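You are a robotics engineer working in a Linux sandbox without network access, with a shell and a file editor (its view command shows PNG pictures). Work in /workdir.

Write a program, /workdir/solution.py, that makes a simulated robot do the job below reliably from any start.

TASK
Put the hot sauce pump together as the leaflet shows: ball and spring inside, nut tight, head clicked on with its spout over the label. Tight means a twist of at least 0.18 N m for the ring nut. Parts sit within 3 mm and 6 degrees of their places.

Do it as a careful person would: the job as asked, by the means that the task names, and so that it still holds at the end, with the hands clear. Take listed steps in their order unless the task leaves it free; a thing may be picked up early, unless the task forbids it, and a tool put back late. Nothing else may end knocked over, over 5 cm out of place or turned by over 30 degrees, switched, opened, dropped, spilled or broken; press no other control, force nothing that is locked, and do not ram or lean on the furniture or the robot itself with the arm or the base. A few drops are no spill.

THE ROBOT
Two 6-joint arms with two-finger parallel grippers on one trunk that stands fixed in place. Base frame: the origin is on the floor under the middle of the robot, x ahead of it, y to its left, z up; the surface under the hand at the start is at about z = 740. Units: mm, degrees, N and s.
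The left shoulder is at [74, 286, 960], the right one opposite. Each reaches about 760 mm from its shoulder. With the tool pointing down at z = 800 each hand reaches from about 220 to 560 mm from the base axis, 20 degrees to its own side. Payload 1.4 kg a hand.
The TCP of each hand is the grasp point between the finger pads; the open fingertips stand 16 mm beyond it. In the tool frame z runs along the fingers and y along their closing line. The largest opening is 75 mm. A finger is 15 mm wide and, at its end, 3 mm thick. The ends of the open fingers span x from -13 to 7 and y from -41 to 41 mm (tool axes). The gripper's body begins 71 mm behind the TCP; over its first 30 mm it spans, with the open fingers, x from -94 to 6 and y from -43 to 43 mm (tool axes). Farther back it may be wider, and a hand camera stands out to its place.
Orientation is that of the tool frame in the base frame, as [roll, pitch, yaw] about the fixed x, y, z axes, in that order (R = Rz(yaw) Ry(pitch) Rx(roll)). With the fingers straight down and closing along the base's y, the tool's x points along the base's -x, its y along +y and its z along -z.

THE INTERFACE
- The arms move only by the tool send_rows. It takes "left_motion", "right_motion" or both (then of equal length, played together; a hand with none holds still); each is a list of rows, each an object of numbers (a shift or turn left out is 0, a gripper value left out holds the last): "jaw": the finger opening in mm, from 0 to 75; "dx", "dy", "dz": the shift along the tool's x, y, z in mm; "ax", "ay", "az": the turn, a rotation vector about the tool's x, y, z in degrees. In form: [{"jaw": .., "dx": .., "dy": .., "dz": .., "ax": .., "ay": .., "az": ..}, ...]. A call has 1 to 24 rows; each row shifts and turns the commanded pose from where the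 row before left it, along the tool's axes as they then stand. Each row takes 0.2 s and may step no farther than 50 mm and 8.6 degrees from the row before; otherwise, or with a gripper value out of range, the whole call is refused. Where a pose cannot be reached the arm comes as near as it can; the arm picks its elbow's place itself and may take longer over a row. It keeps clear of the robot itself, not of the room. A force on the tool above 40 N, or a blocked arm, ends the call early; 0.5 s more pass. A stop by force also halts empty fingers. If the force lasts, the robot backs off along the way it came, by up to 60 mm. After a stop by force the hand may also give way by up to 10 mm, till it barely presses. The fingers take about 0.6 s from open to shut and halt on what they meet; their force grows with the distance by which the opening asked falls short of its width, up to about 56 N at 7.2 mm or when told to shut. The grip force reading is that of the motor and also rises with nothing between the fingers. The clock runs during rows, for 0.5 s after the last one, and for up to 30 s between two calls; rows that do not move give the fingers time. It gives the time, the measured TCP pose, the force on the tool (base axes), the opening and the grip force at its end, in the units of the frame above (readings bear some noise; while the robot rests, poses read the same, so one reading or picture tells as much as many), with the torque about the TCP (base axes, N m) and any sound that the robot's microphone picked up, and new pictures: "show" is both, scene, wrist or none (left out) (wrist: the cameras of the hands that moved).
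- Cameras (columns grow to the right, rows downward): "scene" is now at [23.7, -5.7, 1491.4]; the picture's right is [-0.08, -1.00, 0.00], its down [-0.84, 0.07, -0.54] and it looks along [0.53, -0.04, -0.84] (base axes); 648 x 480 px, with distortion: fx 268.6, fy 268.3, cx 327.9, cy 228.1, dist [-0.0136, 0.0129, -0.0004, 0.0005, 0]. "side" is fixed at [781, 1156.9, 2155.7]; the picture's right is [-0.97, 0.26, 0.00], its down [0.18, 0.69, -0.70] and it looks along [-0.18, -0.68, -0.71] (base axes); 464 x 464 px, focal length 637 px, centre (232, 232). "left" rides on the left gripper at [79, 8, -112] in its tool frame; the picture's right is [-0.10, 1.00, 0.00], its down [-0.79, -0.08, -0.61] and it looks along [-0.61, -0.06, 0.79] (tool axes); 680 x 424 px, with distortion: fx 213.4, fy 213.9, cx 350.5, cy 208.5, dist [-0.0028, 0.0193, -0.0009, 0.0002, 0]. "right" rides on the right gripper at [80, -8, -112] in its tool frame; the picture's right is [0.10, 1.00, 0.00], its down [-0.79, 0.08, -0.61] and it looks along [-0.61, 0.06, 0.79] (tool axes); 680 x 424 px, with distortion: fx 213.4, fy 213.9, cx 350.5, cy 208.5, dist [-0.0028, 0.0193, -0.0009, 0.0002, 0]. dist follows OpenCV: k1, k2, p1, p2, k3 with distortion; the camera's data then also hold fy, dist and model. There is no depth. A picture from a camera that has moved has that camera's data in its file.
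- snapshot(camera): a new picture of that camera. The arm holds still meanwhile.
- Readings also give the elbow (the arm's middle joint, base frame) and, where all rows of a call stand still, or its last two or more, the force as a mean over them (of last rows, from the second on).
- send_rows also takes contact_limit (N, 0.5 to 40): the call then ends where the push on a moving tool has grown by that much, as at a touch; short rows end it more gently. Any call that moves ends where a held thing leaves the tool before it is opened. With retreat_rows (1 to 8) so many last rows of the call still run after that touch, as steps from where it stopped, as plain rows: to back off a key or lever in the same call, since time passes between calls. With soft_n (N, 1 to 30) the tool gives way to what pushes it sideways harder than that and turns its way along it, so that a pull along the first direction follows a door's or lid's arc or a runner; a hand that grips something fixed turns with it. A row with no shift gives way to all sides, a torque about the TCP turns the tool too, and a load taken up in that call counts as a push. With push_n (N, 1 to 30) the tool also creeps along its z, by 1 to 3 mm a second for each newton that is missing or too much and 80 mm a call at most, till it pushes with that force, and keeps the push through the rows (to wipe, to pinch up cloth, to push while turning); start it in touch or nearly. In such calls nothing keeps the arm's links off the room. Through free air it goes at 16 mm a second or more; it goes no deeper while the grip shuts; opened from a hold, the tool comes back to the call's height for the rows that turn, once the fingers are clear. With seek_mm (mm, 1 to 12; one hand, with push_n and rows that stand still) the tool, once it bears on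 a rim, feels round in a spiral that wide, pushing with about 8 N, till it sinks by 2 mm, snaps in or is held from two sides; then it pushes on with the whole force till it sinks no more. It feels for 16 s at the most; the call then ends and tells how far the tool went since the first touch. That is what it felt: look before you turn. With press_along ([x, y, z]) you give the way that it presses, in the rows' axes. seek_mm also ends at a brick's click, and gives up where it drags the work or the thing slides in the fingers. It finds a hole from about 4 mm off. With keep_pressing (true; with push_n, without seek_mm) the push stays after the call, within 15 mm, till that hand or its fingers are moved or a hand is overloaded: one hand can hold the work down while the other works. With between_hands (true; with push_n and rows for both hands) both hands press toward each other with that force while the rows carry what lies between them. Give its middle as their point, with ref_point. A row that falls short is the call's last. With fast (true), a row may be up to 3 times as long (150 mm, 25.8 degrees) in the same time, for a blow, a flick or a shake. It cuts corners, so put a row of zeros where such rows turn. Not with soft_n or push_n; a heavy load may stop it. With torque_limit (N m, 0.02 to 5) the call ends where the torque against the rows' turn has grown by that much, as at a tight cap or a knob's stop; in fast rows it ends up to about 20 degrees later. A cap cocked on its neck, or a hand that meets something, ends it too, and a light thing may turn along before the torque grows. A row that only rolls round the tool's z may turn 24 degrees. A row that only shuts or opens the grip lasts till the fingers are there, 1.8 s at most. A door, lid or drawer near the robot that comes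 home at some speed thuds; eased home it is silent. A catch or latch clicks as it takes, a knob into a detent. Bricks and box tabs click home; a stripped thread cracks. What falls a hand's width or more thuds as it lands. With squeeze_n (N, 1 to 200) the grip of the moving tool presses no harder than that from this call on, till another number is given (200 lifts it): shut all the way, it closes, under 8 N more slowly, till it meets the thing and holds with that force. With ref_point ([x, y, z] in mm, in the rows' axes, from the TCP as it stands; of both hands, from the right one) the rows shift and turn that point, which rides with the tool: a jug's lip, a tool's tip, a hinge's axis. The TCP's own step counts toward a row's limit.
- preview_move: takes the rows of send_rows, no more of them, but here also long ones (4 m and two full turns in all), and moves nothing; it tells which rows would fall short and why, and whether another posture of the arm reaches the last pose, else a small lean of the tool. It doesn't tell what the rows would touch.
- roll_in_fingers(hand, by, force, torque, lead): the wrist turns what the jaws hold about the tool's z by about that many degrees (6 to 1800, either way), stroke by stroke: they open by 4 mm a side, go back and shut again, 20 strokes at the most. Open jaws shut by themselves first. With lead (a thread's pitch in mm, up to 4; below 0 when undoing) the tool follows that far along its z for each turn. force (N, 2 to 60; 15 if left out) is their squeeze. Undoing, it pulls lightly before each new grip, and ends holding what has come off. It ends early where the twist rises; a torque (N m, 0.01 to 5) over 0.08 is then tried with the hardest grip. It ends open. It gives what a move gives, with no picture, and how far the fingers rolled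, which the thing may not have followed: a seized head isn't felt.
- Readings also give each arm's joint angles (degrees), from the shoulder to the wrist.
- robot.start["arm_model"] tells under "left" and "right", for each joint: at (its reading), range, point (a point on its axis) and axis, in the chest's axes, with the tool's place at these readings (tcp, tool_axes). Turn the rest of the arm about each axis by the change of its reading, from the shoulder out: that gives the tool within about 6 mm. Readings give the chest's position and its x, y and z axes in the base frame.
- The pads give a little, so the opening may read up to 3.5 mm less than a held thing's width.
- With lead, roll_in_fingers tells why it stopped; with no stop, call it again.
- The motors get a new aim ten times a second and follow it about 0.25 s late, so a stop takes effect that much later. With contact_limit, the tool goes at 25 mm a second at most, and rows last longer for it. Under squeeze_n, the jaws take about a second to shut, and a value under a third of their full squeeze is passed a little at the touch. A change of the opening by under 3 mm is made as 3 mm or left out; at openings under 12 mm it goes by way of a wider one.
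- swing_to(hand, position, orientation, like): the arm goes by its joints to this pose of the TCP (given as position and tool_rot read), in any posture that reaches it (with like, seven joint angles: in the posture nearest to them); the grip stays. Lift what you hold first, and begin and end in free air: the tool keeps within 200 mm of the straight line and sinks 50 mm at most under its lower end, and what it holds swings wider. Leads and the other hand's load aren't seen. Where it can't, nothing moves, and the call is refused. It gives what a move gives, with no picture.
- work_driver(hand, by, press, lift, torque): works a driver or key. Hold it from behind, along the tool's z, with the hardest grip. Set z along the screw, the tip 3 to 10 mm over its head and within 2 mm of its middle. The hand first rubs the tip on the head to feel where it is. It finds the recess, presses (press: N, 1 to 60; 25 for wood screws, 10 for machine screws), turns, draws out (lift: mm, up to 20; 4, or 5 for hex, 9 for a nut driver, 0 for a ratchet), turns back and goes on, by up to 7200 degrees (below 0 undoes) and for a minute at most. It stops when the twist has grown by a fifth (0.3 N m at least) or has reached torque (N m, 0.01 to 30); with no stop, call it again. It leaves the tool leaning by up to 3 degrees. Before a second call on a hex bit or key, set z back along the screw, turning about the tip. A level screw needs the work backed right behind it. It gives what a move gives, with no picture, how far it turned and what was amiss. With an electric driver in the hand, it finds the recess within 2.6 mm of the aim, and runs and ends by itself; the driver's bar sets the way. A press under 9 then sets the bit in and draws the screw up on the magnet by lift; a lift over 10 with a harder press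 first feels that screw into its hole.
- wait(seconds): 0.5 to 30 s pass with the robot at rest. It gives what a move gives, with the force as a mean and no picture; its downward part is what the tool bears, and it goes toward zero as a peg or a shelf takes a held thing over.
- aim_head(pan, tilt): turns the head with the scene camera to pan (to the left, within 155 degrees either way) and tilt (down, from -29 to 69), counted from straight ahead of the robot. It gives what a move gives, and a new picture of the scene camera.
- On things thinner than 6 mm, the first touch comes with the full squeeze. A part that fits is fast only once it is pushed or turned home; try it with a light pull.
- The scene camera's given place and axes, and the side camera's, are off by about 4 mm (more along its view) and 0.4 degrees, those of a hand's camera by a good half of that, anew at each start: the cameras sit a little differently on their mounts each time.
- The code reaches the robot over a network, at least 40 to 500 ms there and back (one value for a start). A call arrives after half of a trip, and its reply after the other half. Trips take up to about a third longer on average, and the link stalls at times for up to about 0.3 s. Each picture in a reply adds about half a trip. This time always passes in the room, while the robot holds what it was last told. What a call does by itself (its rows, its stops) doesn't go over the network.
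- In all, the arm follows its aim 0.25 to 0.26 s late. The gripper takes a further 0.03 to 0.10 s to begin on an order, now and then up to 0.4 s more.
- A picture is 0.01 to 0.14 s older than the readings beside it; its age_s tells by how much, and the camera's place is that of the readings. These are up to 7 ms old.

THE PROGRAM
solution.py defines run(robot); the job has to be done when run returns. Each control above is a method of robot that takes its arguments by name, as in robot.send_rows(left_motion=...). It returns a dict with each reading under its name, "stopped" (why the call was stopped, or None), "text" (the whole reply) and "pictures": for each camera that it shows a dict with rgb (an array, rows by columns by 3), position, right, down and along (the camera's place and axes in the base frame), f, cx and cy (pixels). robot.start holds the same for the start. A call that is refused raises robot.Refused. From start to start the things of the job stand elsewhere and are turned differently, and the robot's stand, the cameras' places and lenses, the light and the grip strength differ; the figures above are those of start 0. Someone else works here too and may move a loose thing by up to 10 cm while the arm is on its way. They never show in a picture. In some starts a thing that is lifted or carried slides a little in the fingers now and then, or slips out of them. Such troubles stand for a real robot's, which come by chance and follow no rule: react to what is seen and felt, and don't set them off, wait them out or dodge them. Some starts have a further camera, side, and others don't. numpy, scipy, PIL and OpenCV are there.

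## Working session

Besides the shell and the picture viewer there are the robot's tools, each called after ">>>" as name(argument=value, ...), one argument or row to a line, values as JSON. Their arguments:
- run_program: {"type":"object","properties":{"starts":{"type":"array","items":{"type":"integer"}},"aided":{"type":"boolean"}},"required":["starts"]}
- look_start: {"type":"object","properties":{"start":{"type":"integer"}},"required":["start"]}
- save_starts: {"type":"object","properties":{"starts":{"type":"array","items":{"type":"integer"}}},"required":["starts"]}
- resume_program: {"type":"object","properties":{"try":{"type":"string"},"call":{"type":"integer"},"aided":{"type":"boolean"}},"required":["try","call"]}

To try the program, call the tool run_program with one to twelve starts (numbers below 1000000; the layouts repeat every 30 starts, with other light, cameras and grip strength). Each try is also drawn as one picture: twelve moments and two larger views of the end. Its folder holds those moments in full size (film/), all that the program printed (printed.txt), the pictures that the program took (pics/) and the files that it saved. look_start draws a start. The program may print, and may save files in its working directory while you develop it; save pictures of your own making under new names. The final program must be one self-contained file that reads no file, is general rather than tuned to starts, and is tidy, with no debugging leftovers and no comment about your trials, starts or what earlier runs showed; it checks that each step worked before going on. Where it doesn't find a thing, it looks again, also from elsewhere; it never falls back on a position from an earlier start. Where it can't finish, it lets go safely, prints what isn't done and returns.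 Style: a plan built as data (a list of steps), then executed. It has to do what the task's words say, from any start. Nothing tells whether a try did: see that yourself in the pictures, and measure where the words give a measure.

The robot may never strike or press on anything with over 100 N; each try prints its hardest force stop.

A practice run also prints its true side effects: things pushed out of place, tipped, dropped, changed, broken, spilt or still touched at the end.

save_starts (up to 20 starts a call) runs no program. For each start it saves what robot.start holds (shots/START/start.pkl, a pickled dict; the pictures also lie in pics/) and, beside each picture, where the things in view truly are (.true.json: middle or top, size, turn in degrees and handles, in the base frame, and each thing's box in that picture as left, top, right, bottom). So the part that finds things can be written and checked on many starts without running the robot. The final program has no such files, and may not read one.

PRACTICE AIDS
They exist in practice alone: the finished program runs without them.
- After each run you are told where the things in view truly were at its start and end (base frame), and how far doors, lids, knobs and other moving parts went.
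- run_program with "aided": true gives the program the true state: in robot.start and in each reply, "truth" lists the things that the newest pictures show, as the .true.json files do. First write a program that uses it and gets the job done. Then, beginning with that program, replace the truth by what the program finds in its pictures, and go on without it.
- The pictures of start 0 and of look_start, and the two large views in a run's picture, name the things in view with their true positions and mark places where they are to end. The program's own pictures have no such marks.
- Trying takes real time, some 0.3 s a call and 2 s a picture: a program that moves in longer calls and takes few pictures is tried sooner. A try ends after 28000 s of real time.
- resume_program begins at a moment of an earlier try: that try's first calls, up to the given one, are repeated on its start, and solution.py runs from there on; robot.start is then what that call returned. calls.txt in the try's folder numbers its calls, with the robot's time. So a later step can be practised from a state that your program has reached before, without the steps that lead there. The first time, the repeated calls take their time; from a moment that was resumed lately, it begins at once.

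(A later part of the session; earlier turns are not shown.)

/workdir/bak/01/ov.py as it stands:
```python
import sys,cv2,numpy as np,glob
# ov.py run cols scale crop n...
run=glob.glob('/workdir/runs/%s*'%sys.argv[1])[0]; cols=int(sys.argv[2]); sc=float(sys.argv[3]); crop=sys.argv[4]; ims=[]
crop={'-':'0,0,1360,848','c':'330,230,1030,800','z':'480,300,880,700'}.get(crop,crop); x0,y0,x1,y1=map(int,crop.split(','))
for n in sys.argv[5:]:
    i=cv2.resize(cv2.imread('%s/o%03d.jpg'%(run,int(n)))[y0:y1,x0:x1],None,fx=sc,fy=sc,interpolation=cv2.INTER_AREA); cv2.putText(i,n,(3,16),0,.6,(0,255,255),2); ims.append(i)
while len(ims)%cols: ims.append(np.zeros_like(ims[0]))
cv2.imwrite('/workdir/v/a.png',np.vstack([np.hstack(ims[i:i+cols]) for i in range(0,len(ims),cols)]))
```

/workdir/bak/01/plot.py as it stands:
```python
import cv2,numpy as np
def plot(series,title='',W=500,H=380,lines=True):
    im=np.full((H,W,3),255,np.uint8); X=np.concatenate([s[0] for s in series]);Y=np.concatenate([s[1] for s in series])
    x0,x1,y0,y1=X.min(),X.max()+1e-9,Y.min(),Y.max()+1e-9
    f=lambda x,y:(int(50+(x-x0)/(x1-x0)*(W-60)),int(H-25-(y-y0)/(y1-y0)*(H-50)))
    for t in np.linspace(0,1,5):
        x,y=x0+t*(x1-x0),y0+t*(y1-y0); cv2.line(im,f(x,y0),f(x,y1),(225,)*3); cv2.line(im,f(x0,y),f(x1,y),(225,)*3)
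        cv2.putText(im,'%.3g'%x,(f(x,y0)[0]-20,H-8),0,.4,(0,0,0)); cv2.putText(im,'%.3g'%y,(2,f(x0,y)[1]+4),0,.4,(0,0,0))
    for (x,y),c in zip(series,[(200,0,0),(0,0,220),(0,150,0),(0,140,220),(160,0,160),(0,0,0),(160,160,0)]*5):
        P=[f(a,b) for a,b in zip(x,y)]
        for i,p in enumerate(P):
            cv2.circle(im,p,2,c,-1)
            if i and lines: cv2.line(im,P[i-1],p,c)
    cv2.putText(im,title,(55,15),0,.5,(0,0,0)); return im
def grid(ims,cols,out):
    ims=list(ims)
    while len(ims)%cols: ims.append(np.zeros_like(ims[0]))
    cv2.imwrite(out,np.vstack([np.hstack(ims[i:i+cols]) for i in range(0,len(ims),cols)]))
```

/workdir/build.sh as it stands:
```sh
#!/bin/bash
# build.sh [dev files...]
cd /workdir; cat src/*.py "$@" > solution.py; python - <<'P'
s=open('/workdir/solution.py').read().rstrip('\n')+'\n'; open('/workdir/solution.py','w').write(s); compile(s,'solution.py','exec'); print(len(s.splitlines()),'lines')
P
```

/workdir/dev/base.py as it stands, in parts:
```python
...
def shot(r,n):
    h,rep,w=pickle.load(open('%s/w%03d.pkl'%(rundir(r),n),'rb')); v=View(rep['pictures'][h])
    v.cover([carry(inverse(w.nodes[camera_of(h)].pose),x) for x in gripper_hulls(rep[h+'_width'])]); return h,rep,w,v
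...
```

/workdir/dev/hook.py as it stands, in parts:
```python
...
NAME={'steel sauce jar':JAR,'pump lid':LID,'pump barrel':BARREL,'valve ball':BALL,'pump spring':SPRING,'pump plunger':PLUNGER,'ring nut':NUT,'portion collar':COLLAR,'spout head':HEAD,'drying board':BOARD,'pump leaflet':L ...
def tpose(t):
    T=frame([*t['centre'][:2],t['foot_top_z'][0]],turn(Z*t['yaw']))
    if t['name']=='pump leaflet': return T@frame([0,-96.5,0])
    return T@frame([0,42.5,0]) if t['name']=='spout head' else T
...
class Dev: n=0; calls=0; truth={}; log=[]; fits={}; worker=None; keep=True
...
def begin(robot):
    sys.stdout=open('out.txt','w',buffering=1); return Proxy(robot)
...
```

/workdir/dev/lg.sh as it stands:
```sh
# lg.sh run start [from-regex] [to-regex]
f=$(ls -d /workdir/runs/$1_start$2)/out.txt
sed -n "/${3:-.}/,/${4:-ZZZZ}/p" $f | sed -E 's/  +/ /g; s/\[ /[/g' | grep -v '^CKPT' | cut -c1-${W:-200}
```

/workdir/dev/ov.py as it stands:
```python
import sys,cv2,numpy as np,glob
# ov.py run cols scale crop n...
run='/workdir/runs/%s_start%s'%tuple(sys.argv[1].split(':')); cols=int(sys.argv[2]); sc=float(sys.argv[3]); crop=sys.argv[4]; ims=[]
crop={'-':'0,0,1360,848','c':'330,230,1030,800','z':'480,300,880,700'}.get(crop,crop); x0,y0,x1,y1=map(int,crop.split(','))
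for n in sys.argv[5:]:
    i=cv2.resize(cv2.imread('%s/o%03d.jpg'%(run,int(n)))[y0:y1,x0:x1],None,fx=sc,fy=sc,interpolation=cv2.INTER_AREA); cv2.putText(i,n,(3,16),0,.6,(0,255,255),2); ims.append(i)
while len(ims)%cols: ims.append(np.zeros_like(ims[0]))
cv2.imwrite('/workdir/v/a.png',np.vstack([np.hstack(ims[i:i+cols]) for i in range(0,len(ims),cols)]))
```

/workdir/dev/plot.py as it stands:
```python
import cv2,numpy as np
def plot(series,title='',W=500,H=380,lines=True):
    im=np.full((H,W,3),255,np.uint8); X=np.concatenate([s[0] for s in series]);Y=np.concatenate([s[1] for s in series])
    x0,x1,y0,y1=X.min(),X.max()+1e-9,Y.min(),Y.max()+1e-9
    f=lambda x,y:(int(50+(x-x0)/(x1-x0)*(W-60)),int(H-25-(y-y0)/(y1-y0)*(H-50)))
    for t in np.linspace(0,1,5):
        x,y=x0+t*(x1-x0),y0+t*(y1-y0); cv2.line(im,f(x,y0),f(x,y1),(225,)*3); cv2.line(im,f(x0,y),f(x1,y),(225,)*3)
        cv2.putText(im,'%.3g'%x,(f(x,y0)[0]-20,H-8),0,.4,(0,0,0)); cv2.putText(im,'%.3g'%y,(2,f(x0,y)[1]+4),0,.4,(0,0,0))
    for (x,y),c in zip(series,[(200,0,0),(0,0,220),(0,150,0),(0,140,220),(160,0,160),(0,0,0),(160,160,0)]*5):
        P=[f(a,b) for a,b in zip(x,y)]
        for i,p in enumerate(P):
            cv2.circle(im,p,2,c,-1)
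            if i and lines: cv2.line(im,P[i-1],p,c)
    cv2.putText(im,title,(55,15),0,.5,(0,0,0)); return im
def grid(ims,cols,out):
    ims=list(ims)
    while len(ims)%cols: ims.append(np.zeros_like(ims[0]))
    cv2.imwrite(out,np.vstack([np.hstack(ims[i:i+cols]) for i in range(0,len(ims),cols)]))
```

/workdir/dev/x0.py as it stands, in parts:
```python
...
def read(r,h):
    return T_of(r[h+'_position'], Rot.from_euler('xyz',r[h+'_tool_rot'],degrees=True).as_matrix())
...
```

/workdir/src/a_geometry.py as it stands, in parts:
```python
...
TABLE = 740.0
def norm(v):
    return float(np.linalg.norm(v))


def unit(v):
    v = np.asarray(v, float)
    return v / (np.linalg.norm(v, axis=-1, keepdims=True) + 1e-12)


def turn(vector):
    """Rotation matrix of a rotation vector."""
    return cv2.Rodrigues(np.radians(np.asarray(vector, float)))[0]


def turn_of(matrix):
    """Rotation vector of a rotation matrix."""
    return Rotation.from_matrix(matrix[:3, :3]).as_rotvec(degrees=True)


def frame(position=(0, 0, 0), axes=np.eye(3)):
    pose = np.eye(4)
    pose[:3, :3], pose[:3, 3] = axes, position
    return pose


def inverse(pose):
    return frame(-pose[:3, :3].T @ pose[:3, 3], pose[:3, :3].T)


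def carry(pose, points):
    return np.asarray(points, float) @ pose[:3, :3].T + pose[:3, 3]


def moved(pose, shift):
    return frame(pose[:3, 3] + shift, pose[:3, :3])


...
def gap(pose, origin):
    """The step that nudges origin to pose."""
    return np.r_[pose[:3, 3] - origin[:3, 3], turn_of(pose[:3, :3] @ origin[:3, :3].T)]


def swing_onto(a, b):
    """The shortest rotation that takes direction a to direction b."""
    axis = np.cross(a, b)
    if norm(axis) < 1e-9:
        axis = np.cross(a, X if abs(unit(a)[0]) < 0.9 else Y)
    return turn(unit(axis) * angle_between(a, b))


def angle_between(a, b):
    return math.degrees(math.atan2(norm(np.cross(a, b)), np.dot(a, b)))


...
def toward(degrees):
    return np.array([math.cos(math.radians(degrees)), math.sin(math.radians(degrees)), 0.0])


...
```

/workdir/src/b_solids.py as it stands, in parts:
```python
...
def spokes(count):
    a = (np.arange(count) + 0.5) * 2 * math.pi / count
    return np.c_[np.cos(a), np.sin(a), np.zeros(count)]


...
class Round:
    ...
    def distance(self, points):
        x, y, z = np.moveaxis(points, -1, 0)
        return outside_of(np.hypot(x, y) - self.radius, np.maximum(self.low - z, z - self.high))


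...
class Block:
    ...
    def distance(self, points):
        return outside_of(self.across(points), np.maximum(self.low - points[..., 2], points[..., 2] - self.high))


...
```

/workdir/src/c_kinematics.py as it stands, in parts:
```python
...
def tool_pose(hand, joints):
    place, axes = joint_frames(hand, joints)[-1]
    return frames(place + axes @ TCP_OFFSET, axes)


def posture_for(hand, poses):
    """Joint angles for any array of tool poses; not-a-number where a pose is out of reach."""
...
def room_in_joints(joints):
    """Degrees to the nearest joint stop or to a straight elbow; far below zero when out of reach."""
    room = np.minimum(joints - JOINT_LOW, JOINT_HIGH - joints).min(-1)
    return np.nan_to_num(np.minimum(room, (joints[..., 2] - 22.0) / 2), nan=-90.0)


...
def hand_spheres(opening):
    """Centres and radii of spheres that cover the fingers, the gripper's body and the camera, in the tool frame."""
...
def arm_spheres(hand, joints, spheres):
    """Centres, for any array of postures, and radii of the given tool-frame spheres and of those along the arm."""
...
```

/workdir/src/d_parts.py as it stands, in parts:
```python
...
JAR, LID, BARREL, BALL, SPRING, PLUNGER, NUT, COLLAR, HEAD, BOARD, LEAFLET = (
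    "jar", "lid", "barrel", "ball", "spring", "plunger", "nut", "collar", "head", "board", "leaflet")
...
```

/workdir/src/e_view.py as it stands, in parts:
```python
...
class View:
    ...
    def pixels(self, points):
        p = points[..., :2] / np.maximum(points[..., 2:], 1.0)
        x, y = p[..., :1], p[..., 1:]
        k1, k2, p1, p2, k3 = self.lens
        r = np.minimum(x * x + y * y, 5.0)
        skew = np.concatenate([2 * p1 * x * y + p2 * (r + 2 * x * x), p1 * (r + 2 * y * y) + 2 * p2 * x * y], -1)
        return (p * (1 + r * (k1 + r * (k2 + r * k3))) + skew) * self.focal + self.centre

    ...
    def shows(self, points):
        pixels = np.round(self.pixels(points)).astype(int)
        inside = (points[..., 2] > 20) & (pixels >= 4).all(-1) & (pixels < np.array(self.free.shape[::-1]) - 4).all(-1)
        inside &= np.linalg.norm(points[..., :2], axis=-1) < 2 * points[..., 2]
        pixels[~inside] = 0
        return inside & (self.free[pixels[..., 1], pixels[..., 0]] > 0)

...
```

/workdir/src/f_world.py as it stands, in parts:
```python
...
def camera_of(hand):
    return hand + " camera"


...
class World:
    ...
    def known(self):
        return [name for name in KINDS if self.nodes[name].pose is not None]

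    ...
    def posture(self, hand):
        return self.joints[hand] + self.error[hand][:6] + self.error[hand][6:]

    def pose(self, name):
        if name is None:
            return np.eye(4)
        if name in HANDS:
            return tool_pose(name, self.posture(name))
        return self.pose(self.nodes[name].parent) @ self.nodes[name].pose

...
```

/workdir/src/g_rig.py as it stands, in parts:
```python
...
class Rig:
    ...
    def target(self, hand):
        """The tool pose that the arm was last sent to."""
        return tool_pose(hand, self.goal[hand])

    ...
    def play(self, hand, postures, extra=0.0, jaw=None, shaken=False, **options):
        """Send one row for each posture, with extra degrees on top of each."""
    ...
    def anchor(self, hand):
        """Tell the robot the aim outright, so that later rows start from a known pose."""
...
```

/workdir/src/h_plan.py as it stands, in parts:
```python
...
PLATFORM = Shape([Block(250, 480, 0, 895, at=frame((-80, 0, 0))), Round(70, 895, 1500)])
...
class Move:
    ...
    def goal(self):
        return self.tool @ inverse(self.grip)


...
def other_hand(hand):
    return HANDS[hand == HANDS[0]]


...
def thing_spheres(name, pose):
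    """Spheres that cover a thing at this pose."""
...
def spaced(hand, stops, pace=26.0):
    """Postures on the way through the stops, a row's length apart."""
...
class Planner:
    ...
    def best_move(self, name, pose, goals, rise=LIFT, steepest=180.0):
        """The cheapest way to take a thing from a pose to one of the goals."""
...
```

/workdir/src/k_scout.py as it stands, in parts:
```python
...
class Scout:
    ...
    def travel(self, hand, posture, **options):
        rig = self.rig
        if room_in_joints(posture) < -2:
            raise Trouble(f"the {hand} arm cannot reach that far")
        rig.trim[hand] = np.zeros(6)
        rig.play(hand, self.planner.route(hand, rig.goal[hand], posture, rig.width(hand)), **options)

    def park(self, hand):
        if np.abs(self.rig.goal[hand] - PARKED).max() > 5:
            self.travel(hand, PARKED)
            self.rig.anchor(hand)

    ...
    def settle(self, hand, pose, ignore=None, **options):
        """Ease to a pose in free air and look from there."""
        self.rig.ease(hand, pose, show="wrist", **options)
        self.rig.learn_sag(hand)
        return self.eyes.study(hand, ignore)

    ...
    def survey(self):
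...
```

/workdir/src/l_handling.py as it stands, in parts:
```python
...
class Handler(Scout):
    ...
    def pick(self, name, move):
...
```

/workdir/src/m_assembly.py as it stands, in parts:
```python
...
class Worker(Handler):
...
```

```bash
cd /workdir && ls runs/020_start0 | grep -v -E '^(o|w)[0-9]' ; ls runs/020_start0/film | head -20; bash dev/lg.sh 020 0 'click the head' | grep -E 'pic|align|lowered|F ' | cut -c1-120; ls pics start0/pics shots | head -60
```

```text
calls.txt
ck_0.pkl
ck_1.pkl
ck_10.pkl
ck_11.pkl
ck_2.pkl
ck_3.pkl
ck_4.pkl
ck_5.pkl
ck_6.pkl
ck_7.pkl
ck_8.pkl
ck_9.pkl
ck_headon.pkl
ck_pressed.pkl
film
film.png
out.txt
pics
printed.txt
solution.py
00_0s.png
01_39s.png
02_104s.png
03_149s.png
04_241s.png
05_339s.png
06_534s.png
07_745s.png
08_922s.png
09_1112s.png
10_1385s.png
11_1540s.png
 pic 208 l head 0.02
 pic 209 l head 0.02
 pic 210 l head 0.02
 after pick head [397, 285] z[740, 769] yaw-86.0 tilt0
 pic 211 l jar 0.58
 pic 212 l 
 pic 213 l 
 pic 214 l 
 pic 215 l 
 pic 216 l jar 0.49
 pic 217 l head 0.65
 pic 218 l head 0.65
 pic 219 l head 0.63
 [397 1423s] pick miss [-1.88 -0.78 0.31]
 pic 220 l head 0.62
 [398 1427s] pick miss [-0.97 -0.64 0.35]
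 pic 221 l head 0.70
 after pick head [395, 286] z[772, 803] yaw-85.0 tilt1
 pic 222 l lid 0.54 nut 0.36 head 0.61 collar 0.71 plunger 0.43
 pic 223 l lid 0.70 nut 0.40 head 0.60 collar 0.75 plunger 0.62
 pic 224 l lid 0.87 nut 0.31 head 0.58 collar 0.61
 [406 1453s] align [-2.29 0.56 -5.02 1.16 0.68 -0.17]
 pic 225 l lid 0.92 nut 0.33 head 0.61 collar 0.64
 [407 1457s] align [-1.68 0.72 -4.18 0.77 0.49 -0.07]
 pic 226 l lid 0.93 nut 0.41 head 0.58 collar 0.65
 [408 1462s] align [-1.23 -0.5 0.53 -0.12 -0.13 -0.14]
 pic 227 l lid 0.94 nut 0.37 head 0.58 collar 0.65
 [409 1466s] align [-1.28 -0.16 -0.75 0.24 0.05 -0.24]
 pic 228 l lid 0.93 nut 0.36 head 0.60 collar 0.63
 [410 1471s] align [-1.36 0.06 -1.53 0.13 -0.01 -0.06]
 pic 229 l lid 0.93 nut 0.36 head 0.57 collar 0.67
 [411 1476s] align [-0.48 -0.8 1.59 -0.11 0.01 -0.05]
 pic 230 l lid 0.93 nut 0.33 head 0.59 collar 0.65
 [412 1480s] align [-1.25 0.96 -1.86 0.27 0.27 0.07]
 pic 231 l lid 0.93 nut 0.34 head 0.56 collar 0.65
 [413 1485s] align [-0.23 -0. 1.47 -0.02 0.04 0. ]
 pic 232 l lid 0.93 nut 0.32 head 0.59 collar 0.61
 [414 1489s] lowered [-0.05 1.34 3.27 -0.07 -0.14 -0.06]
 pic 233 l lid 0.92 nut 0.31 head 0.61 collar 0.60
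 [415 1492s] F 2 [-0.3, 0.0, 1.5] [-0.01 2.36 78.07 0.01 -0.04 0.05] head [282, -45] z[925, 955] yaw-111.0 tilt1 | plung
 pic 234 l lid 0.92 nut 0.33 head 0.61 collar 0.61
 [416 1495s] F 4 [0.8, -1.4, 4.2] [0.94 0.9 77.5 -0.15 -0.02 0.24] head [283, -46] z[925, 955] yaw-110.0 tilt1 | plunger
 pic 235 l lid 0.86 nut 0.29 head 0.60 collar 0.62
 [417 1498s] F 7 [0.4, -1.0, 6.4] [0.39 1.23 77.58 -0.39 -0.02 0.12] head [282, -46] z[924, 955] yaw-110.0 tilt1 | plung
 pic 236 l lid 0.85 nut 0.33 head 0.61 collar 0.62
 [418 1501s] F 10 [0.6, 0.2, 9.7] [0.26 0.72 77.45 -0.4 0.09 0.12] head [282, -46] z[925, 955] yaw-111.0 tilt1 | plunger
 pic 237 l lid 0.83 nut 0.34 head 0.61 collar 0.61
 [419 1504s] F 14 [-1.0, 2.6, 11.8] [0.13 0.7 77.49 -0.37 0.13 0.13] head [282, -46] z[925, 955] yaw-110.0 tilt1 | plung
 pic 238 l lid 0.78 nut 0.32 head 0.59 collar 0.61
 [420 1507s] F 18 [-0.2, 1.3, 16.2] [0.1 0.7 77.49 -0.46 0.12 0.29] head [282, -46] z[925, 955] yaw-110.0 tilt1 | plunge
 pic 239 l lid 0.78 nut 0.33 head 0.60 collar 0.67
 [421 1510s] F 22 [-1.0, 0.1, 20.6] [0.3 0.24 77.51 -0.46 0.18 0.11] head [282, -47] z[925, 955] yaw-110.0 tilt1 | plung
 pic 240 l lid 0.73 nut 0.32 head 0.61 collar 0.63
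 [422 1513s] F 26 [0.2, 1.4, 23.9] [0.34 0.15 77.88 0.65 0.93 0.06] head [282, -47] z[925, 955] yaw-110.0 tilt1 | plunge
 pic 241 l lid 0.61 jar 0.00 nut 0.35 head 0.60 collar 0.63
 [423 1516s] F 30 [-1.2, 1.3, 26.2] [2.4 -1.34 75.86 -0.27 0.6 0.33] head [281, -47] z[923, 955] yaw-110.0 tilt1 | plung
 pic 242 l lid 0.65 jar 0.00 nut 0.33 head 0.58 collar 0.64
 [424 1519s] F 34 [-1.1, 0.9, 31.4] [2.7 -1.98 75.92 -0.82 0.39 0.31] head [281, -47] z[921, 956] yaw-110.0 tilt2 | plun
 pic 243 l lid 0.79 jar 0.16 nut 0.04 head 0.57 collar 0.60
 pic 244 l lid 0.69 jar 0.00 nut 0.05 head 0.00 collar 0.52
pics:

shots:
0
1
10
11
12
13
14
15
16
17
18
19
2
20
21
22
23
24
25
26
27
28
29
3
4
5
6
7
8
9

start0/pics:
000_left.json
000_left.png
000_right.json
000_right.png
000_scene.json
000_scene.png
000_side.json
000_side.png
```

```bash
cd /workdir && python dev/ov.py 020:0 3 0.75 c 221 224 232 233 238 243 && cp v/a.png v/b.png; cat start0/pics/000_scene.json | head -c 3000; ls shots/0 shots/0/pics; cat shots/0/pics/*scene*.true.json | head -c 5000
```

```text
{"position": [23.7, -5.7, 1491.4], "right": [-0.082, -0.9966, 0.0], "down": [-0.8418, 0.0692, -0.5353], "along": [0.5335, -0.0439, -0.8447], "f": 268.6, "cx": 327.9, "cy": 228.1, "fy": 268.3, "dist": [-0.0136, 0.0129, -0.0004, 0.0005, 0], "model": "radial", "age_s": 0.02}shots/0:
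pics
start.pkl

shots/0/pics:
000_left.json
000_left.png
000_left.true.json
000_right.json
000_right.png
000_right.true.json
000_scene.json
000_scene.png
000_scene.true.json
000_side.json
000_side.png
000_side.true.json
{"time_s": 0.0, "things": [{"name": "steel sauce jar", "centre": [456.0, -98.0, 796.0], "size": [110.0, 150.0, 113.0], "yaw": -112.0, "tilt": 0, "foot_top_z": [740.0, 853.0], "box": [319, 195, 369, 261]}, {"name": "pump lid", "centre": [542.0, 109.0, 755.0], "size": [112.0, 152.0, 30.0], "yaw": -93.0, "tilt": 0, "foot_top_z": [740.0, 770.0]}, {"name": "pump barrel", "centre": [659.0, -187.0, 792.0], "size": [39.0, 39.0, 104.0], "yaw": -21.0, "tilt": 0, "foot_top_z": [740.0, 844.0], "box": [357, 163, 370, 190]}, {"name": "pump spring", "centre": [558.0, -310.0, 774.0], "size": [24.0, 23.0, 40.0], "yaw": -128.0, "tilt": 0, "foot_top_z": [754.0, 794.0], "box": [398, 197, 407, 209]}, {"name": "pump plunger", "centre": [664.0, -69.0, 780.0], "size": [26.0, 26.0, 81.0], "yaw": -120.0, "tilt": 0, "foot_top_z": [740.0, 821.0], "box": [324, 173, 332, 192]}, {"name": "portion collar", "centre": [360.0, 44.0, 747.0], "size": [24.0, 24.0, 14.0], "yaw": -41.0, "tilt": 0, "foot_top_z": [740.0, 754.0], "box": [295, 263, 303, 272]}, {"name": "ring nut", "centre": [320.0, -330.0, 750.0], "size": [50.0, 50.0, 21.0], "yaw": 137.0, "tilt": 0, "foot_top_z": [740.0, 761.0], "box": [416, 260, 435, 279]}, {"name": "spout head", "centre": [432.0, 227.0, 754.0], "size": [38.0, 123.0, 29.0], "yaw": -85.0, "tilt": 0, "foot_top_z": [740.0, 769.0], "box": [232, 231, 245, 270]}, {"name": "drying board", "centre": [536.0, -291.0, 762.0], "size": [160.0, 130.0, 44.0], "yaw": -99.0, "tilt": 0, "foot_top_z": [740.0, 784.0], "box": [372, 193, 422, 231]}]}
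```

View /workdir/v/b.png

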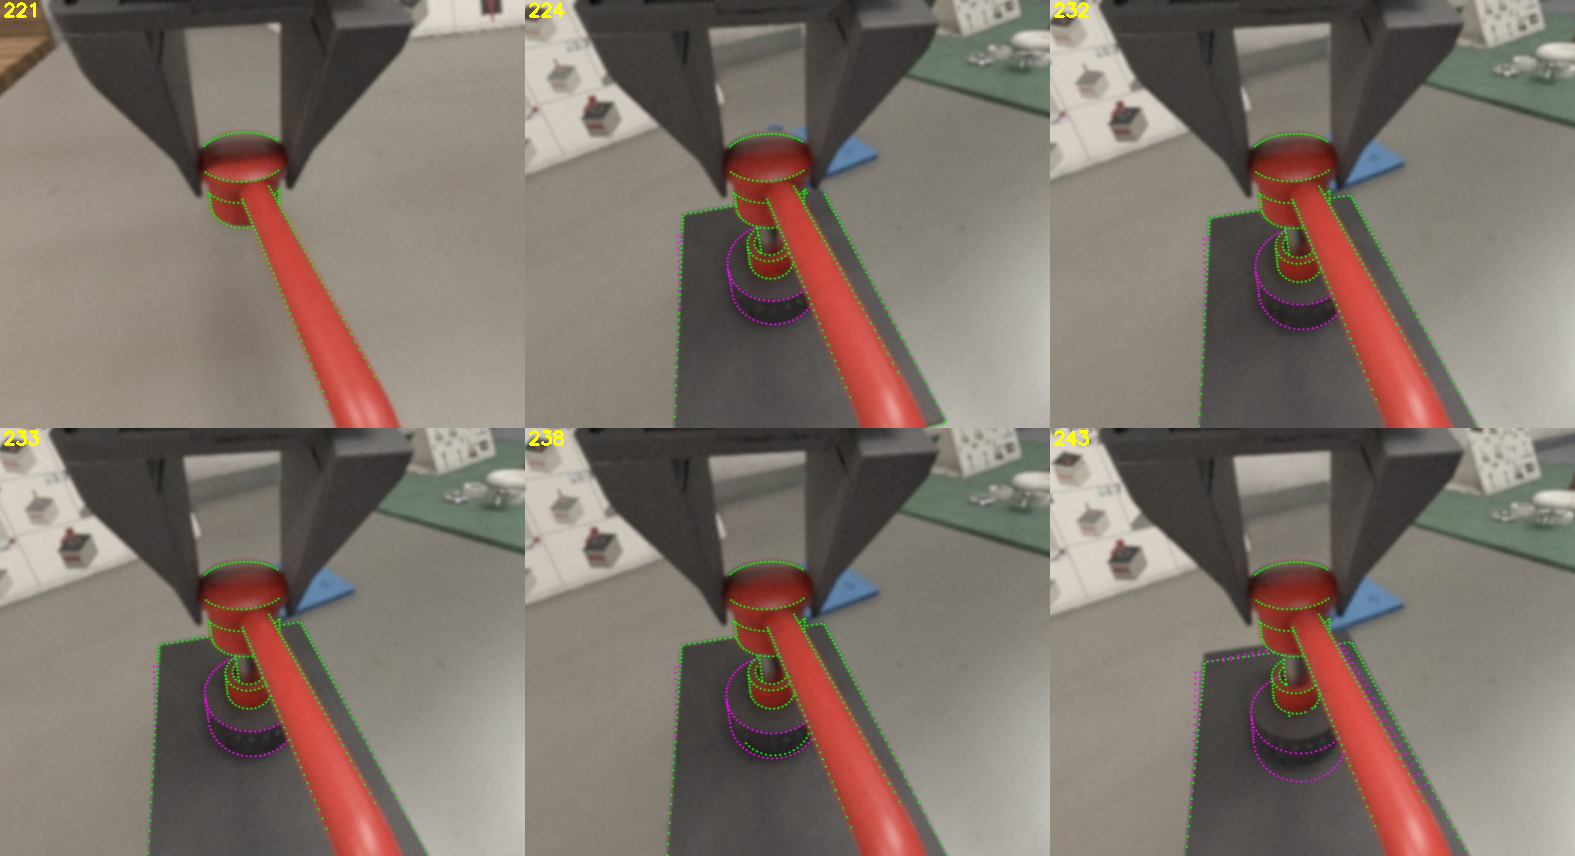

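View /workdir/runs/020_start0/film.png

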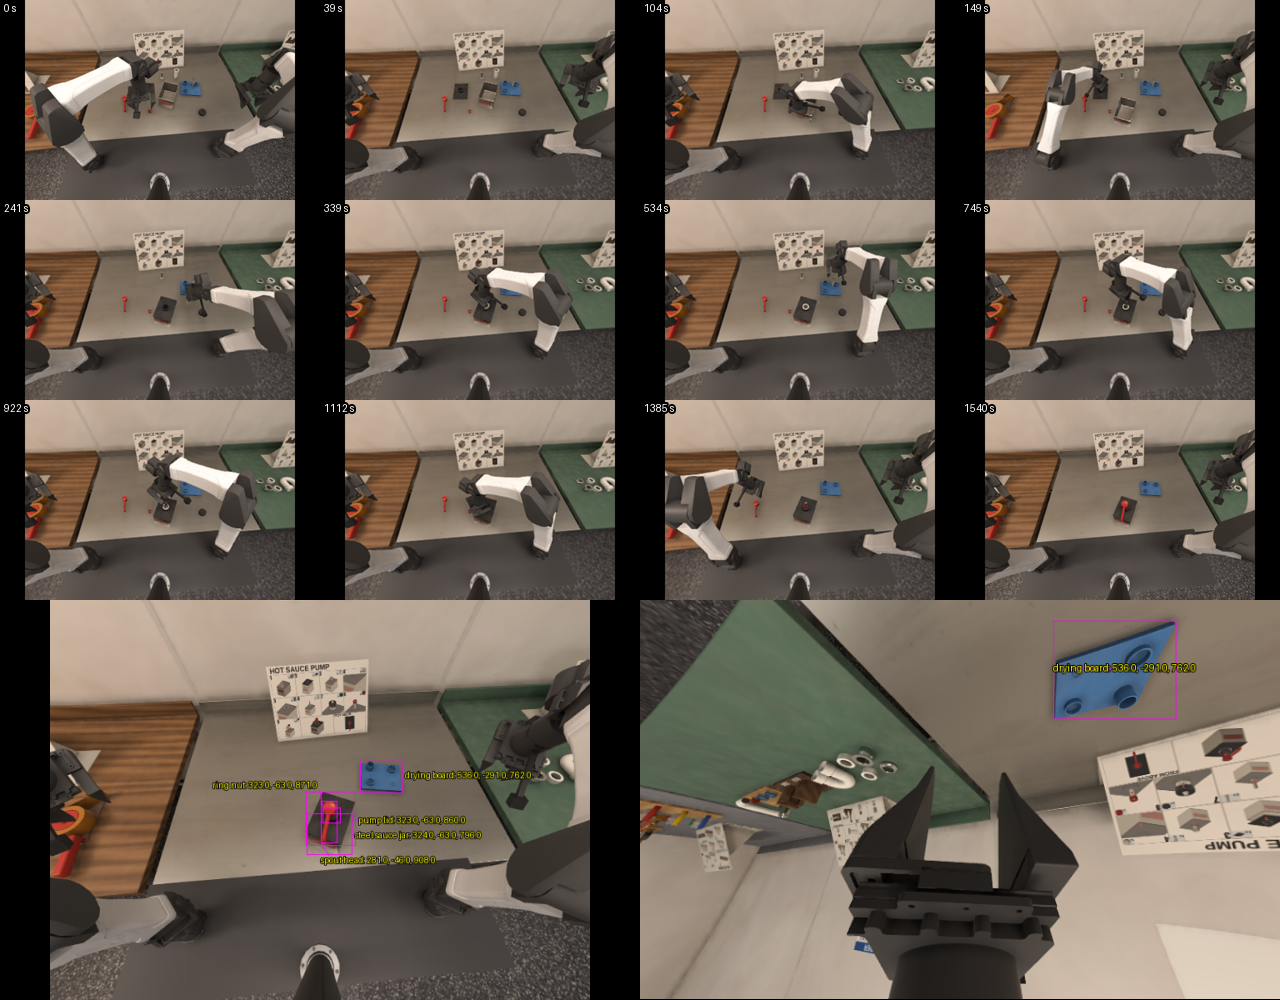

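```bash
cd /workdir && cat > dev/q1.py <<'E'
exec(open('/workdir/dev/base.py').read())
for n in [150,160,165,170,175,180,185,190,195,200,205,207,222,223,224,232,233,238]:
    h,rep,w,v=shot('020:0',n)
    L=inverse(w.pose(LID)); out=[n,h[0]]
    for k,z in ((PLUNGER,81),(NUT,20),(COLLAR,14),(HEAD,0)):
        if k in w.known():
            p=carry(L@w.pose(k),z*Z)
            if norm(p[:2])<15: out+=[k,p.round(1),'t%.1f'%angle_between((L@w.pose(k))[:3,2],Z)]
    out+=['lid/jar',gap(w.nodes[LID].pose,frame(105*Z)).round(1)]
    print(*out)
    if n>=232:
        T={NAME[t['name']]:t for t in rep['truth'] if t['name'] in NAME}
        for k in (LID,NUT,COLLAR,PLUNGER,HEAD):
            if k in T: print('    ',k,T[k]['centre'],T[k]['yaw'],T[k]['size'],T[k]['foot_top_z'],T[k]['tilt'], tpose(T[k])[:2,3])
        print('    head yaw rel lid',turn_of(L@w.pose(HEAD)))
E
python dev/q1.py; bash dev/lg.sh 020 0 'put the plunger' 'click the head' | grep -E '^ pic|=====|shifted' | cut -c1-100 | tail -62
```

```text
150 r lid/jar [  4.3   0.8   1.7  -0.4  -0.6 177.7]
160 r plunger [-0.8 -0.4 82.5] t0.4 lid/jar [  4.    0.6   1.5  -0.6  -0.2 177.8]
165 r plunger [-1.7 -0.4 82.4] t1.3 lid/jar [  3.9   0.6   1.4  -0.4  -0.2 177.7]
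170 r plunger [-2.7  0.1 84.4] t1.4 nut [ -3.2  -1.2 109.9] t0.3 lid/jar [  3.8   0.5   1.5  -0.4  -0.1 177.7]
175 r plunger [-2.9  0.2 83.3] t1.7 nut [-0.6 -0.2 59.9] t0.6 lid/jar [  3.9   0.5   1.6  -0.5   0.  177.7]
180 r plunger [ 4.1 -2.2 76.8] t4.1 nut [-0.1  0.1 42.5] t0.6 lid/jar [  4.    0.5   1.8  -0.4   0.1 177.8]
185 r plunger [ 3.7  5.4 75.6] t6.5 nut [-0.   0.1 37.5] t0.6 lid/jar [  4.    0.4   1.8  -0.4   0.  177.8]
190 r plunger [ 7.5 -2.4 74.9] t5.9 nut [-0.   0.1 36.6] t0.6 lid/jar [  4.    0.4   2.   -0.4   0.  177.8]
195 r plunger [ 8.  -2.6 74.3] t5.9 nut [-0.   0.1 36.6] t0.6 lid/jar [  3.6   0.6   1.4  -0.   -0.2 175.5]
200 r plunger [ 2.7  1.8 77.3] t4.4 nut [-0.   0.1 36.6] t0.6 collar [ 0.9  2.1 94.3] t0.6 lid/jar [  3.5   1.4   1.2   0.1  -0.6 175.4]
205 r plunger [ 2.4  1.7 77.6] t4.2 nut [-0.   0.1 36.6] t0.6 collar [ 0.4  1.  70. ] t0.5 lid/jar [  3.5   1.6   1.3   0.2  -0.7 175.3]
207 r plunger [ 1.5  1.  78.5] t3.3 nut [-0.   0.1 36.6] t0.6 collar [ 0.1 -0.1 51. ] t0.5 lid/jar [  3.6   1.4   1.4   0.2  -0.7 175.3]
222 l plunger [ 1.5  0.9 78.5] t3.3 nut [-0.   0.1 36.6] t0.6 collar [ 1.4  0.  54. ] t1.9 lid/jar [  3.7   1.2   1.3  -0.   -0.5 176.3]
223 l plunger [ 1.4  0.5 79.4] t3.2 nut [ 0.1 -0.  36.9] t0.4 collar [ 1.3  0.5 52.1] t1.4 head [  0.1   0.8 104.5] t0.5 lid/jar [  2.7   0.9   1.6  -0.1  -0.6 176.4]
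224 l plunger [ 1.3  0.2 80.1] t3.0 nut [ 0.1 -0.  37. ] t0.3 collar [ 1.3  0.8 52.1] t0.9 head [ 2.   1.3 81. ] t1.0 lid/jar [  2.3   0.8   2.2  -0.   -0.6 176.4]
232 l plunger [ 1.1  0.4 79.7] t2.8 nut [ 0.2  0.1 36.6] t0.4 collar [ 1.4  1.1 51.7] t1.2 head [ 2.6  0.7 79. ] t0.2 lid/jar [  2.3   0.8   2.3  -0.3  -0.5 176.4]
     lid [323.0, -63.0, 860.0] -115.0 [112.0, 152.0, 30.0] [845.0, 875.0] 0 [323. -63.]
     nut [323.0, -63.0, 871.0] -157.0 [50.0, 50.0, 21.0] [861.0, 882.0] 0 [323. -63.]
     collar [323.0, -62.0, 889.0] -5.0 [24.0, 24.0, 14.0] [882.0, 896.0] 0 [323. -62.]
     plunger [323.0, -62.0, 885.0] -98.0 [26.0, 26.0, 81.0] [845.0, 926.0] 0 [323. -62.]
     head [282.0, -44.0, 941.0] -111.0 [38.0, 123.0, 29.0] [925.0, 956.0] 1 [321.68 -59.23]
    head yaw rel lid [   0.25    0.15 -175.82]
233 l plunger [ 1.1  0.4 79.7] t2.8 nut [ 0.2  0.1 36.6] t0.4 collar [ 1.4  1.1 51.7] t1.2 head [ 1.7  1.  78.2] t0.4 lid/jar [  2.3   0.8   2.3  -0.3  -0.5 176.4]
     lid [323.0, -63.0, 860.0] -115.0 [112.0, 152.0, 30.0] [845.0, 875.0] 0 [323. -63.]
     nut [323.0, -63.0, 871.0] -157.0 [50.0, 50.0, 21.0] [861.0, 882.0] 0 [323. -63.]
     collar [323.0, -62.0, 889.0] -5.0 [24.0, 24.0, 14.0] [882.0, 896.0] 0 [323. -62.]
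     plunger [324.0, -63.0, 885.0] -98.0 [26.0, 26.0, 81.0] [845.0, 926.0] 0 [324. -63.]
     head [282.0, -45.0, 940.0] -111.0 [38.0, 123.0, 29.0] [925.0, 955.0] 1 [321.68 -60.23]
    head yaw rel lid [   0.36    0.48 -175.82]
238 l plunger [ 1.   0.4 79.8] t2.8 nut [ 0.1  0.1 36.8] t0.4 collar [ 1.2  1.  51.8] t1.3 head [ 0.2  2.2 75.5] t0.6 lid/jar [  2.3   0.8   2.3  -0.3  -0.5 176.4]
     lid [323.0, -63.0, 860.0] -115.0 [112.0, 152.0, 30.0] [845.0, 875.0] 0 [323. -63.]
     nut [323.0, -63.0, 871.0] -157.0 [50.0, 50.0, 21.0] [861.0, 882.0] 0 [323. -63.]
     collar [324.0, -63.0, 889.0] -5.0 [24.0, 24.0, 14.0] [882.0, 896.0] 0 [324. -63.]
     plunger [324.0, -64.0, 885.0] -98.0 [26.0, 26.0, 81.0] [845.0, 926.0] 1 [324. -64.]
     head [282.0, -46.0, 940.0] -110.0 [38.0, 123.0, 29.0] [925.0, 955.0] 1 [321.94 -60.54]
    head yaw rel lid [  -0.06    0.95 -175.63]
 pic 156 r lid 0.64 barrel 0.78 plunger 0.66
 pic 157 r lid 0.63 barrel 0.75 plunger 0.57
 pic 158 r lid 0.65 barrel 0.79 plunger 0.37
 pic 159 r lid 0.66 board 0.54 barrel 0.78 plunger 0.54
 pic 160 r lid 0.65 barrel 0.85 plunger 0.51
===== set the ring nut on the neck
 pic 161 r board 0.57 nut 0.69
 pic 162 r board 0.58 nut 0.67
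 pic 163 r board 0.48 nut 0.68
 pic 164 r board 0.51 nut 0.68
 pic 165 r lid 0.76 nut 0.73 collar 0.59 barrel 0.86 plunger 0.54
 pic 166 r lid 0.63 nut 0.61 barrel 0.86 plunger 0.54
 pic 167 r lid 0.62 nut 0.64 barrel 0.80 plunger 0.61
 pic 168 r lid 0.62 nut 0.65 barrel 0.81 plunger 0.63
 pic 169 r lid 0.62 nut 0.65 barrel 0.80 plunger 0.60
 pic 170 r lid 0.62 nut 0.65 barrel 0.81 plunger 0.62
 pic 171 r lid 0.63 nut 0.66 barrel 0.82 plunger 0.64
 pic 172 r lid 0.61 nut 0.66 barrel 0.80 plunger 0.61
 pic 173 r lid 0.61 nut 0.65 barrel 0.79 plunger 0.47
 pic 174 r lid 0.64 board 0.54 nut 0.63 barrel 0.59 plunger 0.49
 pic 175 r lid 0.73 board 0.53 nut 0.47 plunger 0.29
 pic 176 r lid 0.84 board 0.51 nut 0.44 plunger 0.45
 shifted plunger 0.46->0.54 [-2.45 -3.3 1.87 3.83 -1.49 -1.67]
 pic 177 r lid 0.82 nut 0.30 plunger 0.54
===== tighten the ring nut
 pic 178 r lid 0.72 nut 0.32 plunger 0.45
 pic 179 r lid 0.74 board 0.56 nut 0.35 plunger 0.41
 shifted plunger 0.27->0.53 [1.58 -1.42 2.82 3.18 -1.08 -0.64]
 pic 180 r lid 0.85 nut 0.30 plunger 0.53
 pic 181 r lid 0.75 board 0.55 nut 0.30 plunger 0.14
 pic 182 r lid 0.84 nut 0.31 plunger 0.53
 pic 183 r lid 0.75 board 0.56 nut 0.31 plunger 0.19
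 pic 184 r lid 0.83 nut 0.36 plunger 0.50
 pic 185 r lid 0.77 board 0.54 nut 0.32 plunger 0.16
 pic 186 r lid 0.77 board 0.53 nut 0.35 plunger 0.11
 shifted plunger 0.16->0.52 [0.77 1.52 2.67 7.44 2.97 2.99]
 pic 187 r lid 0.78 nut 0.40 plunger 0.52
 shifted plunger 0.19->0.50 [8.25 1.22 -0.25 0.81 -0.06 -0.63]
 pic 188 r lid 0.75 board 0.54 nut 0.32 plunger 0.50
 pic 189 r lid 0.00 board 0.56 nut 0.33 plunger 0.47
 pic 190 r lid 0.00 board 0.55 nut 0.34 plunger 0.50
 shifted lid 0.00->0.73 [0.07 0.17 -0.26 -0.36 -1.41 1.89]
 pic 191 r lid 0.73 nut 0.34 plunger 0.30
===== put the portion collar over the rod
 pic 192 r jar 0.00 head 0.70 collar 0.70
 pic 193 r head 0.68 collar 0.65
 pic 194 r head 0.63 collar 0.57
 pic 195 r head 0.62 collar 0.61
 pic 196 r jar 0.00 head 0.69 collar 0.51
 shifted plunger 0.24->0.53 [-1.94 -3.66 4.38 5.02 -0.52 -0.08]
 pic 197 r lid 0.71 nut 0.30 collar 0.74 plunger 0.53
 pic 198 r lid 0.89 nut 0.22 collar 0.55 plunger 0.33
 pic 199 r lid 0.87 nut 0.24 collar 0.60 plunger 0.41
 pic 200 r lid 0.87 nut 0.25 collar 0.56 plunger 0.35
 pic 201 r lid 0.87 nut 0.27 collar 0.58 plunger 0.41
 pic 202 r lid 0.87 nut 0.28 collar 0.56 plunger 0.44
 pic 203 r lid 0.86 nut 0.26 collar 0.57 plunger 0.31
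 pic 204 r lid 0.86 nut 0.25 collar 0.66 plunger 0.30
 pic 205 r lid 0.85 nut 0.29 collar 0.58 plunger 0.26
 pic 206 r lid 0.84 nut 0.30 collar 0.57 plunger 0.44
 pic 207 r lid 0.85 nut 0.18 collar 0.67 plunger 0.54
===== click the head on, spout over the label
```

```bash
cd /workdir && cat > dev/zo.py <<'E'
# zo.py run name height half n... : zoomed raw crops round a thing, with and without its model edges
exec(open('/workdir/dev/base.py').read())
run,name,height,half=sys.argv[1],sys.argv[2],float(sys.argv[3]),float(sys.argv[4]); ims=[]; size=int(os.environ.get('S',300))
for n in map(int,sys.argv[5:]):
    h,rep,w,v=shot(run,n); C=inverse(w.pose(camera_of(h))); p=carry(C@w.pose(name),height*Z); c=v.pixels(p); hh=half*v.focal[0]/p[2]; k=size/2/hh
    M=np.array([[-k,0,size/2+k*c[0]],[0,-k,size/2+k*c[1]]]); im=cv2.warpAffine((255*(rep['pictures'][h]['rgb'][:,:,::-1]/255.)**.7).astype(np.uint8),M,(size,size),flags=cv2.INTER_CUBIC)
    cv2.putText(im,str(n),(3,14),0,.5,(0,255,255)); ims.append(im)
cols=int(os.environ.get('C',5))
while len(ims)%cols: ims.append(0*ims[0])
cv2.imwrite('/workdir/v/a.png',np.vstack([np.hstack(ims[i:i+cols]) for i in range(0,len(ims),cols)]))
E
python dev/zo.py 020:0 lid 55 50 160 165 177 178 179 189 191 197 198 207 222 223 224 233 244
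```

```text
(no output)
```

View /workdir/v/a.png

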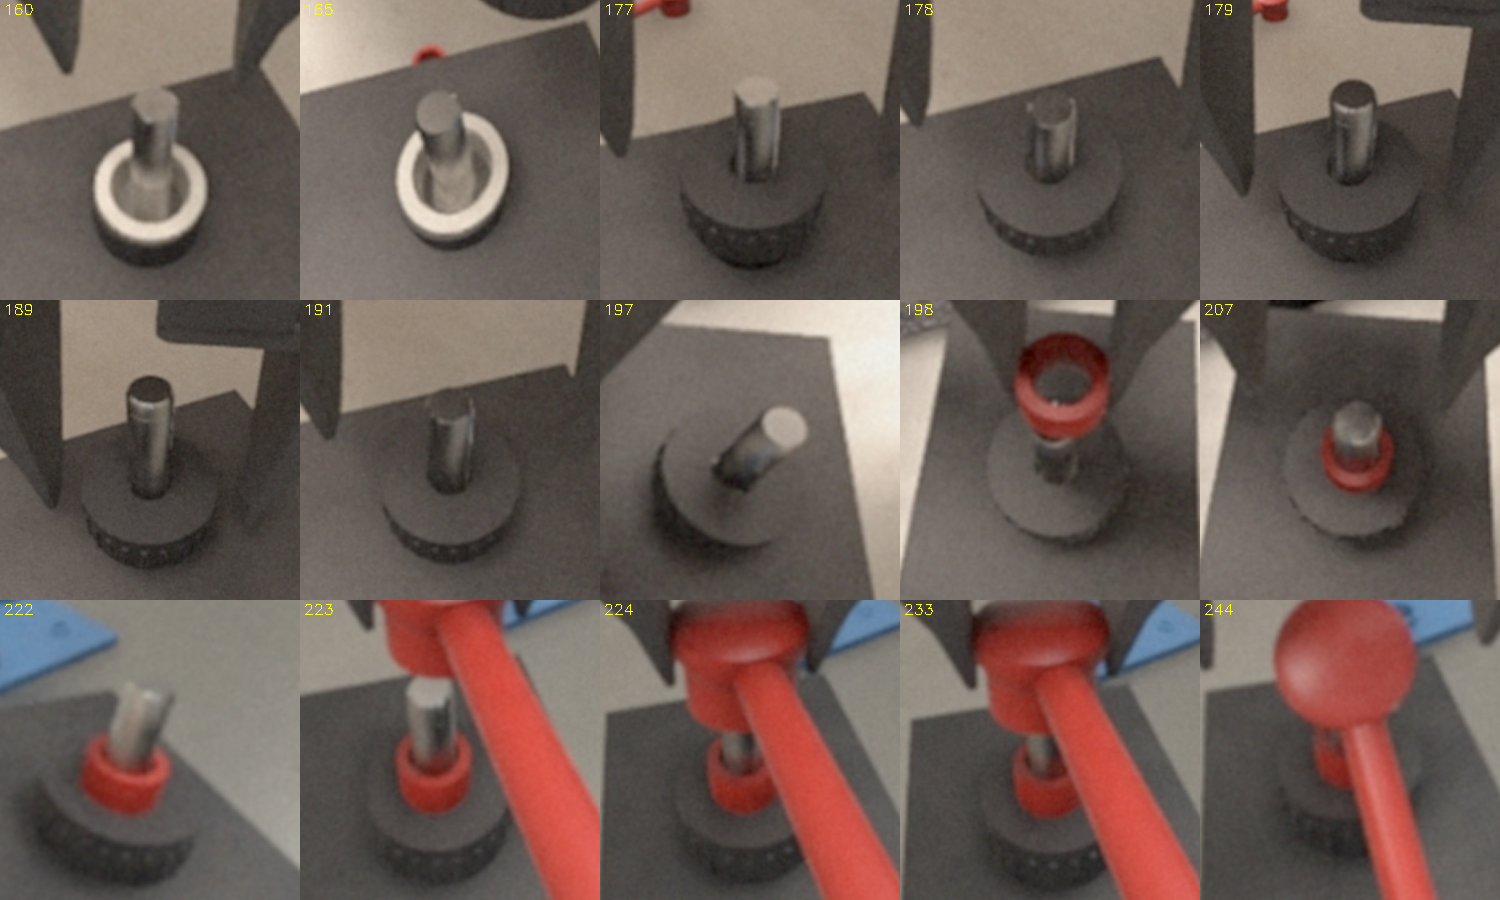

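```bash
cd /workdir && cat > dev/x1.py <<'E'
def run(robot):
    robot=begin(robot)
    try: explore(robot)
    except Exception: traceback.print_exc(file=sys.stdout)
def cam_pose_search(w,hand,target,direction,dist,avoid):
    best=(-1e9,None); C=w.world.nodes[camera_of(hand)].pose
    for off in (0,10,20,30,-10,-20):
      for side in (0,-20,20,-35,35):
        for roll in range(0,360,15):
            R=swing_onto(Z,direction)@turn(roll*Z)@turn(off*Y)@turn(side*X)
            T=frame(target-dist*direction-R@C[:3,3],R); q=posture_for(hand,T); r=room_in_joints(q)
            if r<4: continue
            c,rad=arm_spheres(hand,q,hand_spheres(75))
            room=(np.linalg.norm(c[:,None]-avoid[None,:,:3],axis=-1)-rad[:,None]-avoid[None,:,3]).min()
            room=min(room,(c[:,2]-rad).min()-TABLE-130,(PLATFORM.distance(c)-rad).min())
            if not w.eyes.open_view[hand].shows(carry(inverse(T@C),target[None]+15*spokes(6))).all(): continue
            s=min(r,15)+min(room,35)-abs(side)/10
            if room>25 and s>best[0]: best=(s,q)
    return best[1]
def explore(robot):
    w=Worker(robot); w.survey(); world,rig=w.world,w.rig
    m=w.planner.best_move(HEAD,world.pose(HEAD),[frame((330,100,900),turn(-90*Z))],steepest=20); print(m.hand,m.cost); h=m.hand; o=other_hand(h)
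    w.pick(HEAD,m); held=world.nodes[HEAD].pose; k=0
    for tilt in (70,0):
        best=(-1e9,)
        for yaw in range(0,360,15):
            for pos in ((330,60,1060),(380,60,1060),(300,100,1080)):
                G=frame(pos,turn(-tilt*X*(1 if h=='left' else -1))@turn(yaw*Z)); q=posture_for(h,G@inverse(held)); r=room_in_joints(q)
                if r>best[0]: best=(r,q,G)
        print(best[0]); w.park(o); w.travel(h,best[1]); rig.anchor(h); w.settle(h,tool_pose(h,best[1]))
        G=world.pose(HEAD); c,rad=arm_spheres(h,world.posture(h),np.r_[hand_spheres(38),thing_spheres(HEAD,held)]); avoid=np.c_[c,rad]
        dirs=[G[:3,2],turn(20*G[:3,0])@G[:3,2],turn(20*G[:3,1])@G[:3,2],turn(-25*G[:3,0])@G[:3,2]] if tilt else [toward(a)-t*Z for a in (60,90,120) for t in (0,-.25)]
        for d in dirs:
            d=unit(d); q=cam_pose_search(w,o,carry(G,(0 if tilt else 14)*Z),d,105 if tilt else 125,avoid)
            if q is None: print('none'); continue
            far=cam_pose_search(w,o,carry(G,0*Z),d,220,avoid)
            P=tool_pose(o,q); back=posture_for(o,moved(P,-90*d))
            if room_in_joints(back)>0: w.travel(o,back)
            rig.play(o,spaced(o,[rig.goal[o],q])); w.settle(o,P); k+=1; print('shot',Dev.n,tilt,d)
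            if room_in_joints(back)>0: rig.play(o,spaced(o,[rig.goal[o],back]))
    w.park(o)
E
./build.sh dev/hook.py dev/x1.py
```

```text
2222 lines
```

>>> run_program(
  starts=[0],
  aided=true,
)

```text
start 0: the program ran to its end; ended at 173 s after 55 calls; force stops 0; side effects: sp head is still touched; picture: runs/021_start0/film.png
truly, at the start (base frame, mm): steel sauce jar middle [456.0, -98.0, 796.0], turned -112.0 degrees; pump lid middle [542.0, 109.0, 755.0], turned -93.0 degrees; pump barrel middle [659.0, -187.0, 792.0], turned -21.0 degrees; pump spring middle [558.0, -310.0, 774.0], turned -128.0 degrees; pump plunger middle [664.0, -69.0, 780.0], turned -120.0 degrees; portion collar middle [360.0, 44.0, 747.0], turned -41.0 degrees; ring nut middle [320.0, -330.0, 750.0], turned 137.0 degrees; spout head middle [432.0, 227.0, 754.0], turned -85.0 degrees; drying board middle [536.0, -291.0, 762.0], turned -99.0 degrees
truly, at the end (base frame, mm): steel sauce jar middle [456.0, -98.0, 796.0], turned -112.0 degrees; pump lid middle [542.0, 109.0, 755.0], turned -93.0 degrees; pump barrel middle [659.0, -187.0, 792.0], turned -21.0 degrees; valve ball middle [645.0, -344.0, 747.0], turned -3.0 degrees; pump spring middle [558.0, -310.0, 774.0], turned -128.0 degrees; pump plunger middle [664.0, -69.0, 780.0], turned -120.0 degrees; portion collar middle [360.0, 44.0, 747.0], turned -41.0 degrees; ring nut middle [320.0, -330.0, 750.0], turned 137.0 degrees; spout head middle [325.0, 70.0, 1104.0], turned -6.0 degrees; drying board middle [536.0, -291.0, 762.0], turned -99.0 degrees
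```

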